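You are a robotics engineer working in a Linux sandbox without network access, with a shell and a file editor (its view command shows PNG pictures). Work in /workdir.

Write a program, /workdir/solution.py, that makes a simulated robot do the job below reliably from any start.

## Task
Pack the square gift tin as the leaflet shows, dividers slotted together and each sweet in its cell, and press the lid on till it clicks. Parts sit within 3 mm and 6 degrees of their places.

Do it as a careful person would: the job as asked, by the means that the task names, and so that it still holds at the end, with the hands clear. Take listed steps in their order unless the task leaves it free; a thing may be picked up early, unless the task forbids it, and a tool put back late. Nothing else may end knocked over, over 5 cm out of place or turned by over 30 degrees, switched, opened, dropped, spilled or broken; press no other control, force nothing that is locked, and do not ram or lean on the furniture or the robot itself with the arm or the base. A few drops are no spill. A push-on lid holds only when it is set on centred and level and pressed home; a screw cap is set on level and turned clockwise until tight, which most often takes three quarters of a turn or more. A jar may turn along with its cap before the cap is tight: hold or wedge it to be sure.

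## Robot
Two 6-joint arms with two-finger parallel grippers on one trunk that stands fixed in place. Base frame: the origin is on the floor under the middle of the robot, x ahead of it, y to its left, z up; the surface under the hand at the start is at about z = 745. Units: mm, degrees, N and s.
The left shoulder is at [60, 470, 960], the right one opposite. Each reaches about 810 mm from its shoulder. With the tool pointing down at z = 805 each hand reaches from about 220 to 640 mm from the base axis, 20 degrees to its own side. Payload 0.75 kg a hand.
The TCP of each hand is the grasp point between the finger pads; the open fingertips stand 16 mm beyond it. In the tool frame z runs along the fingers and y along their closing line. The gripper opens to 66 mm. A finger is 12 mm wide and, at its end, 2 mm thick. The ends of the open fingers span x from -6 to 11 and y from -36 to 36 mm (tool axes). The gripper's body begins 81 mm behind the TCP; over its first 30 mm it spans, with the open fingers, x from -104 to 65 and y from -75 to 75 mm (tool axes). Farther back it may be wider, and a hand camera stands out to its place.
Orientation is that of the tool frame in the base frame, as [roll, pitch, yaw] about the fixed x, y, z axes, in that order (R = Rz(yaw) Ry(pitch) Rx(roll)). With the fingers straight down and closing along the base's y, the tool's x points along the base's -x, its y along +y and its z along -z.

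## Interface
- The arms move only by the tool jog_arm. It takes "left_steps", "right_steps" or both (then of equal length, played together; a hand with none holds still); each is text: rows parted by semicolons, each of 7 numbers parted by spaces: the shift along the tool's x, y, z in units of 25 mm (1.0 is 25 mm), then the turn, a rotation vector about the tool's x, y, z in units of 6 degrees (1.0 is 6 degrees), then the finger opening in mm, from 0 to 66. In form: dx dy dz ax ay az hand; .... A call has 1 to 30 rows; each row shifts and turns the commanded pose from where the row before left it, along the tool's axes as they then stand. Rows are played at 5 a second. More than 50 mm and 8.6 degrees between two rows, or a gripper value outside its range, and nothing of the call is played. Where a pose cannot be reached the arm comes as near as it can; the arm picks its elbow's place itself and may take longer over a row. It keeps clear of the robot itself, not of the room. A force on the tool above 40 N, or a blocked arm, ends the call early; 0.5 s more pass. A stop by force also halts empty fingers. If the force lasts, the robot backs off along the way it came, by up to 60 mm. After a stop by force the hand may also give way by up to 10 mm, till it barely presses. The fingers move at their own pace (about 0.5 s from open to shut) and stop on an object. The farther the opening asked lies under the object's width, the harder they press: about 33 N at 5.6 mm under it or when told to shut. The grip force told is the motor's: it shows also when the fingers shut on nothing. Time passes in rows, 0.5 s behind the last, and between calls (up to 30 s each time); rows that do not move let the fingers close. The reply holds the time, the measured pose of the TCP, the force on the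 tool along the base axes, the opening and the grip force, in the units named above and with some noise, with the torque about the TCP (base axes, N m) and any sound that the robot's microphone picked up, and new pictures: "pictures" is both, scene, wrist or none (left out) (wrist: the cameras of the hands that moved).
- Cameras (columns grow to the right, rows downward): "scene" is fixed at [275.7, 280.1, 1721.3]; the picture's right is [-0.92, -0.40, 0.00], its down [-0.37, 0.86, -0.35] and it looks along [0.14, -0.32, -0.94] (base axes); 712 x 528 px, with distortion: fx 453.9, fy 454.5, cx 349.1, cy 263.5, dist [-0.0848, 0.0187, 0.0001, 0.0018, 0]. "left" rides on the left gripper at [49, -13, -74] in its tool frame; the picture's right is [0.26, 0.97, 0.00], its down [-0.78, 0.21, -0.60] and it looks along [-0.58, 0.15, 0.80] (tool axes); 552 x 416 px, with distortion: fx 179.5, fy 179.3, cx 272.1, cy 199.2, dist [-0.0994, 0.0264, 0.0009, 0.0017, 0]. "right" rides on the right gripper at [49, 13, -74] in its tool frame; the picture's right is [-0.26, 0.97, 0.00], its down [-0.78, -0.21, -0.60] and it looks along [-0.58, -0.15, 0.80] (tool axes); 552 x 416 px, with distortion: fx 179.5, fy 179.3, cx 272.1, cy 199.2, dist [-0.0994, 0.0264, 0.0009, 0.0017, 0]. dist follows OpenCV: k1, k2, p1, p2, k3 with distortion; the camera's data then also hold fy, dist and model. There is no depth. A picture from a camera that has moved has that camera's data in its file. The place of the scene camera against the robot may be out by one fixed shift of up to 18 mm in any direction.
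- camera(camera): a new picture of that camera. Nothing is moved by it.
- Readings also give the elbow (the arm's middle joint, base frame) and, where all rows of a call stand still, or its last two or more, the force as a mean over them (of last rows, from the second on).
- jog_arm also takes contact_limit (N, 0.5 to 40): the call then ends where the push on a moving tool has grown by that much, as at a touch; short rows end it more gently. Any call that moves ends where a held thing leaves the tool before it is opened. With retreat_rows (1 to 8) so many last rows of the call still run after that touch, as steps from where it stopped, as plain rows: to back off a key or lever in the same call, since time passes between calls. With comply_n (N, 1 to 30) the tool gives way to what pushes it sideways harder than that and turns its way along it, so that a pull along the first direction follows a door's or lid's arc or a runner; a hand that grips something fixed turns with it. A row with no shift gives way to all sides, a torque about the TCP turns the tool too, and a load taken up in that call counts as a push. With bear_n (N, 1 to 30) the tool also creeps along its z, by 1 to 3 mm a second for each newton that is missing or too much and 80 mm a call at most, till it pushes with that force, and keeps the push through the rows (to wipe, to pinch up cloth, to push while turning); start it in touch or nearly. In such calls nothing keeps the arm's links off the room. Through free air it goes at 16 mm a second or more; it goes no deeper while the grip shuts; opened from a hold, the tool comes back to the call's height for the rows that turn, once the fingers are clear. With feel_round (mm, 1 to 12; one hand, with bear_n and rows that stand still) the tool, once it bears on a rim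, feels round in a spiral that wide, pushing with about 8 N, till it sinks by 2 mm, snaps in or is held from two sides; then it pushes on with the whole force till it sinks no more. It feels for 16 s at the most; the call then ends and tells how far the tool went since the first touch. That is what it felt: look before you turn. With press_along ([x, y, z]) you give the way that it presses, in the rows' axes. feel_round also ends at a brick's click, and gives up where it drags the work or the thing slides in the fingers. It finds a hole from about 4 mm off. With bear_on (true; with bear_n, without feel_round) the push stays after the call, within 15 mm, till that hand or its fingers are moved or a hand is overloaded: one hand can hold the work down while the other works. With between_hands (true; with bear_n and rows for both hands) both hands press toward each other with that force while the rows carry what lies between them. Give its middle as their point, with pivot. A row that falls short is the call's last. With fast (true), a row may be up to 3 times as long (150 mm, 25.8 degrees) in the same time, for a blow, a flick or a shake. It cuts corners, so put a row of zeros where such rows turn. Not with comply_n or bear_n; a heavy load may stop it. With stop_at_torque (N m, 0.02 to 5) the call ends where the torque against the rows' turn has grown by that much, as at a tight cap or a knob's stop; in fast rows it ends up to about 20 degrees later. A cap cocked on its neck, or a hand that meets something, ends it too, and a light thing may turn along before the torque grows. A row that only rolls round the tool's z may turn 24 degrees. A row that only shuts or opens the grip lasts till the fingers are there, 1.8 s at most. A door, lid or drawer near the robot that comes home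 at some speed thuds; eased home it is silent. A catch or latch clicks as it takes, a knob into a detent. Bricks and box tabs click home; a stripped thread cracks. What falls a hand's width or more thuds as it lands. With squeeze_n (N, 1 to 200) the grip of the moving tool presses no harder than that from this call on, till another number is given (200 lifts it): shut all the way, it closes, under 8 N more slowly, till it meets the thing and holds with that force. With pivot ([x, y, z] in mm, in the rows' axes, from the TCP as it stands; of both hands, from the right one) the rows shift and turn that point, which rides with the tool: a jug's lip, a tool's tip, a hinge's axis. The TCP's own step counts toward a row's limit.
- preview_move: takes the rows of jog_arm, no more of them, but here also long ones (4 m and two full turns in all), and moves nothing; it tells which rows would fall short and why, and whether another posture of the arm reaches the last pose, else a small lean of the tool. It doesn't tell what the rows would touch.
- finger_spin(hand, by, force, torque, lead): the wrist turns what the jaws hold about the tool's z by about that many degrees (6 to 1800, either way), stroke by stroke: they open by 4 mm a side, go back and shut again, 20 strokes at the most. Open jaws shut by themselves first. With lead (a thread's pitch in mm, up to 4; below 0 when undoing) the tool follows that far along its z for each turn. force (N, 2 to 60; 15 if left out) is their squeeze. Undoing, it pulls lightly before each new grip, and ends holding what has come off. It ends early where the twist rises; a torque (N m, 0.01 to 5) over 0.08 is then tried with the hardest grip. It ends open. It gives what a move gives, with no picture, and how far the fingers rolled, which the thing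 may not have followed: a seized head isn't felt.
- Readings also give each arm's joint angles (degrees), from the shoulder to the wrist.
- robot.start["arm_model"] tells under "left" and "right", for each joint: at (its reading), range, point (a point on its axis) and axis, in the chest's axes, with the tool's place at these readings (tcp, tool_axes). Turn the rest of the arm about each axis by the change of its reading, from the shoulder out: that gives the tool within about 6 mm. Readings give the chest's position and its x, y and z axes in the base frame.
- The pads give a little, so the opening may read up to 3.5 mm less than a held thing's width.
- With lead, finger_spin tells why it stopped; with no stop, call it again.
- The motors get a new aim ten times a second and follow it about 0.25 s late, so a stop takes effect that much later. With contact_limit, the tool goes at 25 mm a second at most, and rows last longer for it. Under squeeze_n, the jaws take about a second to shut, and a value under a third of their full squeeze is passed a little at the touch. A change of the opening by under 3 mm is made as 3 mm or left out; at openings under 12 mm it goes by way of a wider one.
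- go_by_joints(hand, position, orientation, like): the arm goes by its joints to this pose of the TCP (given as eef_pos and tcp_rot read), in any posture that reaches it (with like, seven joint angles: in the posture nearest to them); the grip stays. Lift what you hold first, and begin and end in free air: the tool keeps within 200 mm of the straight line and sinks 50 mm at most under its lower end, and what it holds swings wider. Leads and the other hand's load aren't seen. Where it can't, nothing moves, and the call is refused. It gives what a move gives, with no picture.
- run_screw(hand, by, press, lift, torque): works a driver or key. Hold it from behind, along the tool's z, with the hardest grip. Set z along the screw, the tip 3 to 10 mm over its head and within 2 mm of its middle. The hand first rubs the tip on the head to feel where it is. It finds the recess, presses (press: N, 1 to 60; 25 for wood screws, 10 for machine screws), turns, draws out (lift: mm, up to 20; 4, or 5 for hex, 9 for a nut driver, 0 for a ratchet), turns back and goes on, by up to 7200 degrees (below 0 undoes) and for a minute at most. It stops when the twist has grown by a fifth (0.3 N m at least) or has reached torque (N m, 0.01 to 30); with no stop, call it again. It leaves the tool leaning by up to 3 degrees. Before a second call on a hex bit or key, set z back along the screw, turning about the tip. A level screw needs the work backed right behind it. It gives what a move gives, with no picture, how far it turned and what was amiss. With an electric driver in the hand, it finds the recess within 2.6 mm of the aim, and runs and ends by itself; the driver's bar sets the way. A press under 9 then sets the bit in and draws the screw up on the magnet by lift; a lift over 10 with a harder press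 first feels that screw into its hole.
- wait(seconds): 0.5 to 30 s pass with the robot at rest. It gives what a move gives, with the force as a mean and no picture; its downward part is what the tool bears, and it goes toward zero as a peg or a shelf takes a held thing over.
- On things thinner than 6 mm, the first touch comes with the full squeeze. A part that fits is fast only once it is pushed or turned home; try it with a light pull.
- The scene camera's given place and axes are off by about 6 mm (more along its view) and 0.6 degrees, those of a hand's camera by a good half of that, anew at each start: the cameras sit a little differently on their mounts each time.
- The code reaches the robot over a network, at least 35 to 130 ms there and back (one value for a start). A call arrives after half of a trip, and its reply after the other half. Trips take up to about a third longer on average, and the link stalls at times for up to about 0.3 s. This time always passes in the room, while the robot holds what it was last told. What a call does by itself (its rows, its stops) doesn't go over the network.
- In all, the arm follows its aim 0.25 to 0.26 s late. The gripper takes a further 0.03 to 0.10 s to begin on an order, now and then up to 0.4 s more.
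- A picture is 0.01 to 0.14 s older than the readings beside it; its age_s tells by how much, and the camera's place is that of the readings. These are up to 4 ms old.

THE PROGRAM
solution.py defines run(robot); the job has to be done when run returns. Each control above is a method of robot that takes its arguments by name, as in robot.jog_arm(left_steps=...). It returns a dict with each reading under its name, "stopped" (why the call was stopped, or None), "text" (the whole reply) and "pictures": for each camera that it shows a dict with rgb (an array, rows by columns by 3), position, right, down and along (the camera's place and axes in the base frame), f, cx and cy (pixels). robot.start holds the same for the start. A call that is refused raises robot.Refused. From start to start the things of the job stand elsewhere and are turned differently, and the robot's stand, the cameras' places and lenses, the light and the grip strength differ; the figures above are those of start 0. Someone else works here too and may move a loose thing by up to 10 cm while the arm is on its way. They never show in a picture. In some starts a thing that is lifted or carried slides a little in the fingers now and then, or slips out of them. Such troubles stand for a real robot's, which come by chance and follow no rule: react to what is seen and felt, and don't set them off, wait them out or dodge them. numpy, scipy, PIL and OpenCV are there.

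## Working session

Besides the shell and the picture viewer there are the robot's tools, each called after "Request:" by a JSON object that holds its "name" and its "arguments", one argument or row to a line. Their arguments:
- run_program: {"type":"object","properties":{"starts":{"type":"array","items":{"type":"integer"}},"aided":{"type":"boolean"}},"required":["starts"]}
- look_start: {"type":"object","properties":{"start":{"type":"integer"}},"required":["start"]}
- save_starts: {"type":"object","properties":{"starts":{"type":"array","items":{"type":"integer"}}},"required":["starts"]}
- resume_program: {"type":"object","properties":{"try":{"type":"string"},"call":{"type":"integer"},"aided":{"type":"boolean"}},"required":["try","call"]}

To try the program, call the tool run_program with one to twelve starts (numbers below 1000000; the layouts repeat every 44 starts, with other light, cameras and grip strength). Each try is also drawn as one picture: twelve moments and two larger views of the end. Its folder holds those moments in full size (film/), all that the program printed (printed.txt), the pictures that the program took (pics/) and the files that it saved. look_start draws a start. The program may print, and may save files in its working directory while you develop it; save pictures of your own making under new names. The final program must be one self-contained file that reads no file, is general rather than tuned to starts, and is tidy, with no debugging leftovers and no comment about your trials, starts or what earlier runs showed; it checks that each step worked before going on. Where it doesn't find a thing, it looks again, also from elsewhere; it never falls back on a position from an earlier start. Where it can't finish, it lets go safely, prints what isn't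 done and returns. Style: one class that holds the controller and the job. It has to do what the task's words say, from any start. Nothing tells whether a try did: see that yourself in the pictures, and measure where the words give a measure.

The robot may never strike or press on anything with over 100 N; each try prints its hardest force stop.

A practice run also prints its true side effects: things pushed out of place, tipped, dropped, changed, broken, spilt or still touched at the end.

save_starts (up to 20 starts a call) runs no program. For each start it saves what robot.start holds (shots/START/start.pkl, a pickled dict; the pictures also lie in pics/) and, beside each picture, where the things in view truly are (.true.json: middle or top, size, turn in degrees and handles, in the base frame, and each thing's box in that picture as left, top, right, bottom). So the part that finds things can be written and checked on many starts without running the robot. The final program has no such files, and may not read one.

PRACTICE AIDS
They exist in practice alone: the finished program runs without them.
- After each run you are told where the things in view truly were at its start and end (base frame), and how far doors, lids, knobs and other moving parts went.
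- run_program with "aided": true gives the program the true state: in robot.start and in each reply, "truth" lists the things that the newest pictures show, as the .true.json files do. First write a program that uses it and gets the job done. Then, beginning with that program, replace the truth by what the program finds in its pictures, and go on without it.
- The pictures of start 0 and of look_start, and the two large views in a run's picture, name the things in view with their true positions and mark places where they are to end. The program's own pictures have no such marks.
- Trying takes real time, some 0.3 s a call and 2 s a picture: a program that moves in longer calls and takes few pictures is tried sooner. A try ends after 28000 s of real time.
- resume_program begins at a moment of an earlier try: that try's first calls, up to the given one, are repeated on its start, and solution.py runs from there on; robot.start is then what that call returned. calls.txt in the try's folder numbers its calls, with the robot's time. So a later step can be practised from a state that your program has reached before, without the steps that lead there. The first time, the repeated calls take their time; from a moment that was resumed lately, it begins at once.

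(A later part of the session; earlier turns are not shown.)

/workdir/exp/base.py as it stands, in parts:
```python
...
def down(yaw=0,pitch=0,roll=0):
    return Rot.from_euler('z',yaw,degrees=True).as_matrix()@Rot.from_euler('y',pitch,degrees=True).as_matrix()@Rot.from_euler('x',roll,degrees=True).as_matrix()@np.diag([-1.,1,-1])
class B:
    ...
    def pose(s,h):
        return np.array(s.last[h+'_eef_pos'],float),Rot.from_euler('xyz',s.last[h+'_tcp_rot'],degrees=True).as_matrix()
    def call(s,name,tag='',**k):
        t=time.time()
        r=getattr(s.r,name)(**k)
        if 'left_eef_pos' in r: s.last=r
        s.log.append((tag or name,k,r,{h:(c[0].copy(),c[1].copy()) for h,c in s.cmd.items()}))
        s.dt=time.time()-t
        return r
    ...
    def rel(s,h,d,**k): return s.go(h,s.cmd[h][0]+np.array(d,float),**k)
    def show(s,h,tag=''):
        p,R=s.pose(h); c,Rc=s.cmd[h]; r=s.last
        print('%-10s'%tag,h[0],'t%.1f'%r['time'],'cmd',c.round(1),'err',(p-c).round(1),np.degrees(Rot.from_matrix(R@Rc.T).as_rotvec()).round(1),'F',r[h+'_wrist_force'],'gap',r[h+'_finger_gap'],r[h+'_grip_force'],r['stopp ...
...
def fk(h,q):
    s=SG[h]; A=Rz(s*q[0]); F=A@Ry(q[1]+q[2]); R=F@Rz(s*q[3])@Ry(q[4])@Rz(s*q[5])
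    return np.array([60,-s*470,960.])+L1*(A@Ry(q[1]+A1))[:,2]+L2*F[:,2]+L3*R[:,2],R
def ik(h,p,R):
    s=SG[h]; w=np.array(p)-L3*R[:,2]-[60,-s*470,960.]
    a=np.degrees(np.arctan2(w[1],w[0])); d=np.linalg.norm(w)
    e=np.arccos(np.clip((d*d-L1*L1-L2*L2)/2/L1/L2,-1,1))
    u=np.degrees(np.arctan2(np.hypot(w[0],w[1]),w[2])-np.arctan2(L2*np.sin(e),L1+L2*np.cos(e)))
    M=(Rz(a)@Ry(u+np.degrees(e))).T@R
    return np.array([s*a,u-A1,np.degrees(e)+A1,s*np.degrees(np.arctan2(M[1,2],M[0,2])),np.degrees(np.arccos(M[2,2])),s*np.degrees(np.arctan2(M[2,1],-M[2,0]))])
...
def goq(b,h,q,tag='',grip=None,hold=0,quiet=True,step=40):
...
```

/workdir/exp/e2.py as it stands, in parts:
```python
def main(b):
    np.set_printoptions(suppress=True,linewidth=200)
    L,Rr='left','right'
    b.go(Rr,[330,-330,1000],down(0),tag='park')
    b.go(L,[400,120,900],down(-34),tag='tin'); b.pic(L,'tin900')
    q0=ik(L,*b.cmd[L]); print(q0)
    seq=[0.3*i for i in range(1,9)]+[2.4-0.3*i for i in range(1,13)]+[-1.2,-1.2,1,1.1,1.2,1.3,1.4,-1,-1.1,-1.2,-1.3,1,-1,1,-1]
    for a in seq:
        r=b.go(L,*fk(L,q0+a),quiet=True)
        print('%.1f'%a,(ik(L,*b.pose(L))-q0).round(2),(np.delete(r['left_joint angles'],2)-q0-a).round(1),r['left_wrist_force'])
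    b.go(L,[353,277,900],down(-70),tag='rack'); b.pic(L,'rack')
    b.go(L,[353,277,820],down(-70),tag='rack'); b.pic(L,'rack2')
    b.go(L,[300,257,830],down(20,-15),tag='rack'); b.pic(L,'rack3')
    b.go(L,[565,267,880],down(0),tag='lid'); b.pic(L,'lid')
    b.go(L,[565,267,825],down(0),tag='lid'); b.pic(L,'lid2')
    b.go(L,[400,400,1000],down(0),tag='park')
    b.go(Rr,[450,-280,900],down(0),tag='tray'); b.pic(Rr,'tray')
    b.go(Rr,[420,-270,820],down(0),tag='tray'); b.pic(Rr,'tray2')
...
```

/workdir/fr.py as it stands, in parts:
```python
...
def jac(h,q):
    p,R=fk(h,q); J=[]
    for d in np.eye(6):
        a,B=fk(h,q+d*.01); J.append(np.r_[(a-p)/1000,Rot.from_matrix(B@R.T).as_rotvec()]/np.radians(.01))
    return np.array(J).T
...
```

```bash
cd /workdir && cat > exp/e4.py <<'E'
def main(b):
    np.set_printoptions(suppress=True,linewidth=200,precision=2)
    L='left'; rng=np.random.default_rng(0)
    def rep(tag,qt):
        p,R=b.pose(L); pt,Rt=fk(L,qt); print('%-6s'%tag,'%.1f'%b.last['time'],p-pt,ik(L,p,R)-qt,b.last['left_wrist_force'],'%.1f'%b.dt)
    for h,p in(('right',[330,-400,1000]),(L,[340,150,1000])):
        r=b.call('go_by_joints',hand=h,position=p,orientation=[180,0,180]); b.cmd[h]=(np.array(p,float),down(0)); b.show(h)
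    print([k for k in r if k not in b.r.start])
    q=ik(L,[420,60,850],down(-20)); goq(b,L,q); rep('arr',q)
    for i in range(6): b.call('wait',seconds=.5); rep('wait',q)
    for i in range(3): b.call('wait',seconds=3); rep('wait3',q)
    for i in range(4): goq(b,L,q); rep('zero',q)
    lag=np.array([.08,.8,.42,.28,.27,.22]); bias=np.array([0,-1.2,-.1,0,0,0])
    for k in range(5):
        p,R=fk(L,q); q=ik(L,p+rng.normal(size=3)*(2 if k%2 else 8),R)
        for it in range(4):
            e=q-ik(L,*b.pose(L))
            if it: bias+=.5*e
            goq(b,L,q+bias+np.clip(e*5,-lag,lag),hold=1); rep('it%d'%it,q)
        goq(b,L,q+bias,hold=1); rep('rest',q); b.call('wait',seconds=2); rep('wait',q); print(bias)
    b.rel(L,[0,0,100],quiet=True)
E
cat exp/base.py exp/e4.py > solution.py
```

```text
(no output)
```

Request:
{"name": "run_program", "arguments": {
  "starts": [1]
}}

```text
start 1: the program ran to its end; ended at 64 s after 47 calls; force stops 0; side effects: none; picture: runs/007_start1/film.png
truly, at the start (base frame, mm): 
truly, at the end (base frame, mm): 
4] [1.5, -1.9, -1.5] 0.8
wait   32.4 [ 1.09 -0.24 -0.82] [-0.05  0.01  0.15 -0.06 -0.47 -0.14] [1.0, -1.0, -0.8] 1.3
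[-0.07 -1.28 -0.34  0.05 -0.22 -0.03]
it0    33.4 [-0.22 -0.17  0.45] [-0.1  -0.   -0.08  0.37  0.11  0.11] [-6.8, 6.6, -0.7] 0.5
it1    34.4 [1.98 0.93 0.45] [-0.1  -0.02 -0.05 -0.33 -0.1  -0.03] [2.8, -1.7, 0.5] 0.7
it2    35.4 [-0.02  0.33  0.15] [-0.09 -0.16  0.27  0.18 -0.2  -0.03] [1.9, -1.0, 0.3] 0.8
it3    36.4 [ 0.58  0.53 -0.75] [-0.05  0.08 -0.01 -0.09 -0.02  0.17] [-6.2, 6.2, -1.7] 0.6
rest   37.4 [ 0.38  0.43 -0.15] [-0.05  0.11 -0.18 -0.04  0.2  -0.14] [-3.2, 3.5, -0.3] 0.5
wait   40.0 [0.48 0.13 0.25] [-0.01  0.08 -0.21 -0.09  0.17 -0.09] [-2.3, 2.8, -0.1] 1.2
[ 0.08 -1.19 -0.41 -0.06 -0.12 -0.06]
it0    41.0 [ 0.55 -1.05 -0.02] [ 0.05  0.02 -0.03 -0.05 -0.3  -0.24] [-0.5, -0.6, 1.0] 0.7
it1    41.9 [-0.75  0.25 -0.02] [ 0.06 -0.05  0.11 -0.04  0.08  0.17] [1.2, -0.9, -0.2] 0.4
it2    42.9 [ 0.35 -1.45  1.88] [ 0.04 -0.03 -0.32  0.09  0.08  0.12] [-5.0, 5.4, -0.1] 0.5
it3    43.9 [-0.35  0.35 -1.62] [ 0.03  0.02  0.28 -0.09 -0.26 -0.34] [3.0, -4.5, 0.8] 0.4
rest   44.9 [-0.95  0.65 -1.52] [ 0.04 -0.07  0.42 -0.04 -0.22 -0.25] [-3.5, 4.1, -2.0] 0.4
wait   47.5 [-0.85  0.45 -1.22] [ 0.05 -0.03  0.3  -0.04 -0.13 -0.24] [-1.0, 0.7, -0.3] 1.2
[ 0.   -1.16 -0.29 -0.06 -0.05 -0.08]
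it0    48.5 [-0.32  0.2  -1.2 ] [ 0.01  0.18 -0.11  0.01  0.15  0.11] [3.9, -3.2, -2.2] 0.9
it1    49.5 [-0.52  0.8  -3.1 ] [-0.    0.08  0.45 -0.04 -0.4  -0.19] [8.0, -8.7, -1.0] 0.6
it2    50.5 [-0.72 -0.1  -0.6 ] [ 0.03  0.09 -0.05  0.1   0.14  0.2 ] [-1.9, 1.5, -2.2] 0.6
it3    51.5 [ 0.68 -0.6  -0.4 ] [ 0.02  0.1  -0.1  -0.1  -0.17 -0.25] [3.4, -2.2, -0.6] 0.6
rest   52.5 [-0.12  0.3  -0.7 ] [ 0.    0.09 -0.03 -0.04  0.07 -0.29] [-1.9, 1.5, -1.5] 0.5
wait   55.2 [-0.02  0.3  -0.3 ] [ 0.01  0.    0.06 -0.09 -0.01 -0.26] [-0.7, -0.2, -0.3] 1.2
[-0.01 -1.33 -0.44 -0.09  0.01 -0.14]
it0    56.2 [-1.82 -1.35 -1.13] [ 0.22  0.12  0.01  0.05 -0.04  0.11] [5.9, -7.1, -0.7] 0.8
it1    57.2 [ 0.58  1.05 -0.93] [-0.09  0.01  0.16 -0.09 -0.13 -0.06] [5.5, -5.7, -1.7] 0.5
it2    58.2 [0.48 0.95 0.97] [-0.09 -0.05 -0.09 -0.04  0.28 -0.08] [-2.3, 2.6, -1.3] 0.4
it3    59.2 [0.78 0.05 1.17] [-0.05 -0.05 -0.15 -0.05  0.11 -0.03] [2.6, -3.4, 0.1] 0.4
rest   60.2 [ 0.98 -0.45  1.07] [-0.04 -0.03 -0.16 -0.01 -0.04 -0.04] [4.3, -5.3, -0.7] 0.5
wait   62.8 [ 0.78 -0.25  0.97] [-0.04 -0.09 -0.03 -0.01 -0.11 -0.04] [4.2, -4.3, -0.2] 1.0
[-0.04 -1.37 -0.48 -0.05 -0.05 -0.13]
```

```bash
cd /workdir && head -32 runs/007_start1/printed.txt
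```

```text
           r t1.4 cmd [ 330. -400. 1000.] err [ 0.7  0.2 -4.8] [-0.4  1.   0.1] F [4.3, 1.8, 1.8] gap 66.0 0.0  0.7s
           l t2.8 cmd [ 340.  150. 1000.] err [ -0.4  -1.1 -12.3] [ 1.4  1.1 -0.1] F [3.8, -5.2, 1.1] gap 66.0 0.3  0.7s
[]
arr    4.4 [-5.9  3.5 -7.4] [ 0.25  0.21  1.08 -0.07  0.23  0.36] [-4.3, 5.6, 0.2] 0.9
wait   5.5 [-4.9  2.7 -7.9] [ 0.2   0.32  0.97  0.01 -0.04  0.19] [-5.5, 6.1, 0.8] 0.4
wait   6.5 [-4.7  2.6 -7.9] [0.19 0.37 0.88 0.01 0.   0.18] [-5.2, 5.6, 0.6] 0.8
wait   7.6 [-4.6  2.5 -7.8] [0.19 0.4  0.81 0.01 0.05 0.18] [-4.8, 5.5, 0.0] 0.4
wait   8.7 [-4.5  2.4 -7.8] [ 0.21  0.36  0.88 -0.04 -0.07  0.21] [-3.5, 4.7, -0.1] 0.4
wait   9.8 [-4.4  2.3 -7.8] [ 0.2   0.39  0.82 -0.04 -0.04  0.21] [-3.6, 4.1, -0.7] 0.5
wait   10.9 [-4.1  2.6 -7.7] [ 0.16  0.38  0.82 -0.04 -0.04  0.17] [-4.0, 3.6, -0.5] 0.6
wait3  14.5 [-3.8  2.4 -7.8] [ 0.12  0.43  0.75  0.05 -0.06  0.1 ] [-2.7, 2.4, 0.7] 1.7
wait3  18.0 [-3.7  2.4 -7.9] [ 0.11  0.45  0.73  0.05 -0.06  0.09] [-2.4, 2.3, 1.0] 1.3
wait3  21.6 [-3.3  2.1 -8.1] [0.1  0.58 0.52 0.05 0.02 0.08] [-2.7, 2.1, 0.9] 2.0
zero   22.4 [-3.3  2.1 -8.2] [0.1  0.59 0.53 0.05 0.   0.18] [-0.6, 1.8, 0.1] 0.5
zero   23.2 [-3.3  2.1 -8.2] [0.1  0.59 0.53 0.05 0.   0.18] [-0.6, 1.6, 1.4] 0.4
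zero   24.0 [-3.2  2.1 -8.2] [0.09 0.6  0.5  0.05 0.02 0.17] [-1.5, 2.1, 0.2] 0.9
zero   24.8 [-3.2  2.1 -8.3] [0.09 0.61 0.5  0.05 0.01 0.17] [-1.9, 1.8, 1.3] 0.5
it0    25.8 [-2.31  1.56 -2.72] [ 0.11  0.05  0.45 -0.11  0.14  0.14] [1.5, -2.0, -3.3] 0.7
it1    26.8 [-1.31  0.06 -0.82] [ 0.08  0.1  -0.02  0.06  0.23  0.06] [-2.1, 1.7, -1.2] 0.6
it2    27.8 [ 0.19  0.86 -0.42] [-0.06  0.02  0.05 -0.04  0.07 -0.15] [0.7, -1.4, -0.9] 0.4
it3    28.8 [ 0.39  0.06 -0.02] [-0.07  0.01 -0.02  0.09 -0.04  0.31] [-1.2, 0.9, -1.7] 0.5
rest   29.8 [ 1.09 -0.24 -1.02] [-0.05  0.02  0.17 -0.06 -0.5  -0.14] [1.5, -1.9, -1.5] 0.8
wait   32.4 [ 1.09 -0.24 -0.82] [-0.05  0.01  0.15 -0.06 -0.47 -0.14] [1.0, -1.0, -0.8] 1.3
[-0.07 -1.28 -0.34  0.05 -0.22 -0.03]
it0    33.4 [-0.22 -0.17  0.45] [-0.1  -0.   -0.08  0.37  0.11  0.11] [-6.8, 6.6, -0.7] 0.5
it1    34.4 [1.98 0.93 0.45] [-0.1  -0.02 -0.05 -0.33 -0.1  -0.03] [2.8, -1.7, 0.5] 0.7
it2    35.4 [-0.02  0.33  0.15] [-0.09 -0.16  0.27  0.18 -0.2  -0.03] [1.9, -1.0, 0.3] 0.8
it3    36.4 [ 0.58  0.53 -0.75] [-0.05  0.08 -0.01 -0.09 -0.02  0.17] [-6.2, 6.2, -1.7] 0.6
rest   37.4 [ 0.38  0.43 -0.15] [-0.05  0.11 -0.18 -0.04  0.2  -0.14] [-3.2, 3.5, -0.3] 0.5
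wait   40.0 [0.48 0.13 0.25] [-0.01  0.08 -0.21 -0.09  0.17 -0.09] [-2.3, 2.8, -0.1] 1.2
[ 0.08 -1.19 -0.41 -0.06 -0.12 -0.06]
it0    41.0 [ 0.55 -1.05 -0.02] [ 0.05  0.02 -0.03 -0.05 -0.3  -0.24] [-0.5, -0.6, 1.0] 0.7
```

```bash
cd /workdir && cat > fr2.py <<'E'
exec(open('fr.py').read().split('for s in(31')[0])
h='left'
for run,sl in(('runs/007_start1',slice(3,-1)),('runs/005_start0',slice(4,39))):
    L=pickle.load(open(run+'/log.pkl','rb'))[sl]; E=[];W=[];T=[]
    for t,k,r,c in L:
        q=ik(h,np.array(r[h+'_eef_pos']),Rot.from_euler('xyz',r[h+'_tcp_rot'],degrees=True).as_matrix()); E.append(ik(h,*c[h])-q); W.append(np.r_[r.get(h+'_mean force',r[h+'_wrist_force']),r[h+'_wrist_torque']]); T.append(jac(h,q).T@W[-1])
    E,W,T=map(np.array,(E,W,T)); X=np.c_[E,np.ones(len(E))]; c=np.linalg.lstsq(X,T,rcond=None)[0]; print(c.T,'\n',(X@c-T).std(0),T.std(0))
    if '007' in run:
        for e,t in list(zip(E,T))[8:34]: print(e,t)
E
python3 fr2.py
```

```text
[[-0.17  0.02 -0.38 -0.09 -0.37  0.63 -0.13]
 [ 1.83 -0.35 -2.68 -0.64 -1.59  1.18 -1.26]
 [ 2.24  0.83 -4.18 -1.06 -3.19  2.45 -0.66]
 [-0.01 -0.   -0.09 -0.19 -0.06  0.13 -0.05]
 [ 1.11  0.91 -2.43 -0.68 -2.21  1.46  0.01]
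 [-0.04  0.01  0.01 -0.06 -0.03  0.04  0.01]] 
 [0.19 0.32 0.58 0.08 0.36 0.02] [0.22 0.64 1.36 0.08 0.99 0.02]
[-0.11 -0.45 -0.73 -0.05  0.06 -0.09] [ 0.01  0.27  1.03 -0.06  0.81 -0.01]
[-0.1  -0.58 -0.52 -0.05 -0.02 -0.08] [ 0.01  0.09  0.75 -0.02  0.62  0.  ]
[-0.1  -0.59 -0.53 -0.05 -0.   -0.18] [-0.05  0.03  0.65 -0.06  0.57 -0.02]
[-0.1  -0.59 -0.53 -0.05 -0.   -0.18] [ 0.02  0.12  0.69 -0.    0.56  0.03]
[-0.09 -0.6  -0.5  -0.05 -0.02 -0.17] [-0.03  0.16  0.69 -0.03  0.54 -0.02]
[-0.09 -0.61 -0.5  -0.05 -0.01 -0.17] [-0.08  0.03  0.56 -0.04  0.47 -0.02]
[-0.19 -2.05 -0.97 -0.12  0.13 -0.36] [ 0.12  1.53  0.26  0.07 -0.51 -0.02]
[-0.22 -1.57 -0.73  0.28 -0.57 -0.35] [ 0.28  1.05  1.19  0.02  0.65 -0.03]
[-0.12 -1.77 -0.28 -0.21 -0.52 -0.17] [ 0.2   0.44 -0.05  0.1  -0.2   0.02]
[ 0.08 -1.37 -0.59  0.16 -0.45 -0.12] [ 0.21  1.27  1.08 -0.03  0.48 -0.04]
[-0.02 -1.3  -0.51  0.11  0.28  0.11] [ 0.1   0.48 -0.31  0.08 -0.57 -0.03]
[-0.02 -1.29 -0.49  0.11  0.25  0.11] [ 0.05  0.21 -0.19  0.07 -0.35  0.  ]
[ 0.12 -0.48 -0.68 -0.04 -0.06  0.08] [ 0.42  1.21  2.6   0.17  1.74 -0.  ]
[ 0.17 -1.23  0.15 -0.09 -0.45 -0.28] [-0.53 -0.43 -0.82 -0.15 -0.46 -0.  ]
[ 0.2  -1.01 -0.29  0.13  0.25  0.08] [-0.4  -0.54 -0.8  -0.18 -0.57 -0.02]
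[ 0.21 -0.49 -0.82 -0.25  0.17 -0.08] [0.31 1.7  2.72 0.18 1.6  0.  ]
[ 0.12 -1.3  -0.23 -0.02 -0.33  0.08] [ 0.04  0.52  1.23 -0.02  0.81  0.01]
[ 0.09 -1.27 -0.2   0.03 -0.29  0.04] [-0.01  0.68  1.11 -0.03  0.65  0.03]
[-0.05 -0.4  -0.25  0.27 -0.09 -0.04] [ 0.44 -0.55 -0.31  0.11 -0.01 -0.01]
[-0.08 -1.22 -0.38  0.25  0.21  0.12] [-0.15 -0.22 -0.51 -0.09 -0.46  0.  ]
[-0.1  -0.87 -0.55  0.11 -0.36 -0.36] [ 0.    0.88  2.06 -0.02  1.5   0.02]
[-0.11 -1.05 -0.15 -0.25 -0.07  0.04] [ 0.45 -0.87 -1.54  0.19 -0.91  0.01]
[-0.04 -1.09 -0.71 -0.02  0.17  0.17] [-0.1   1.51  1.88 -0.07  0.89 -0.01]
[-0.04 -1.13 -0.59 -0.02  0.08  0.16] [-0.05  0.57  0.86 -0.09  0.48 -0.01]
[ 0.08 -2.14  0.14  0.16 -0.35  0.03] [-0.4   0.53 -0.86 -0.18 -1.12  0.  ]
[-0.04 -2.13 -0.27 -0.04  0.01 -0.16] [-0.05 -0.64 -2.84  0.07 -2.22  0.02]
[[-0.58 -0.14  0.1   0.42 -0.21 -0.02  0.02]
 [-0.44 -0.89  0.26 -0.74 -0.42 -0.36 -0.1 ]
 [-0.33 -0.23  0.8  -1.48 -0.62 -0.57 -0.22]
 [-0.34 -0.02 -0.06  0.11 -0.17  0.    0.01]
 [-0.05  0.23  0.31 -0.7  -0.38 -0.2  -0.12]
 [-0.07  0.01 -0.03  0.01 -0.06 -0.    0.01]] 
 [0.23 0.18 0.28 0.08 0.18 0.02] [0.26 0.94 0.54 0.13 0.21 0.03]
```

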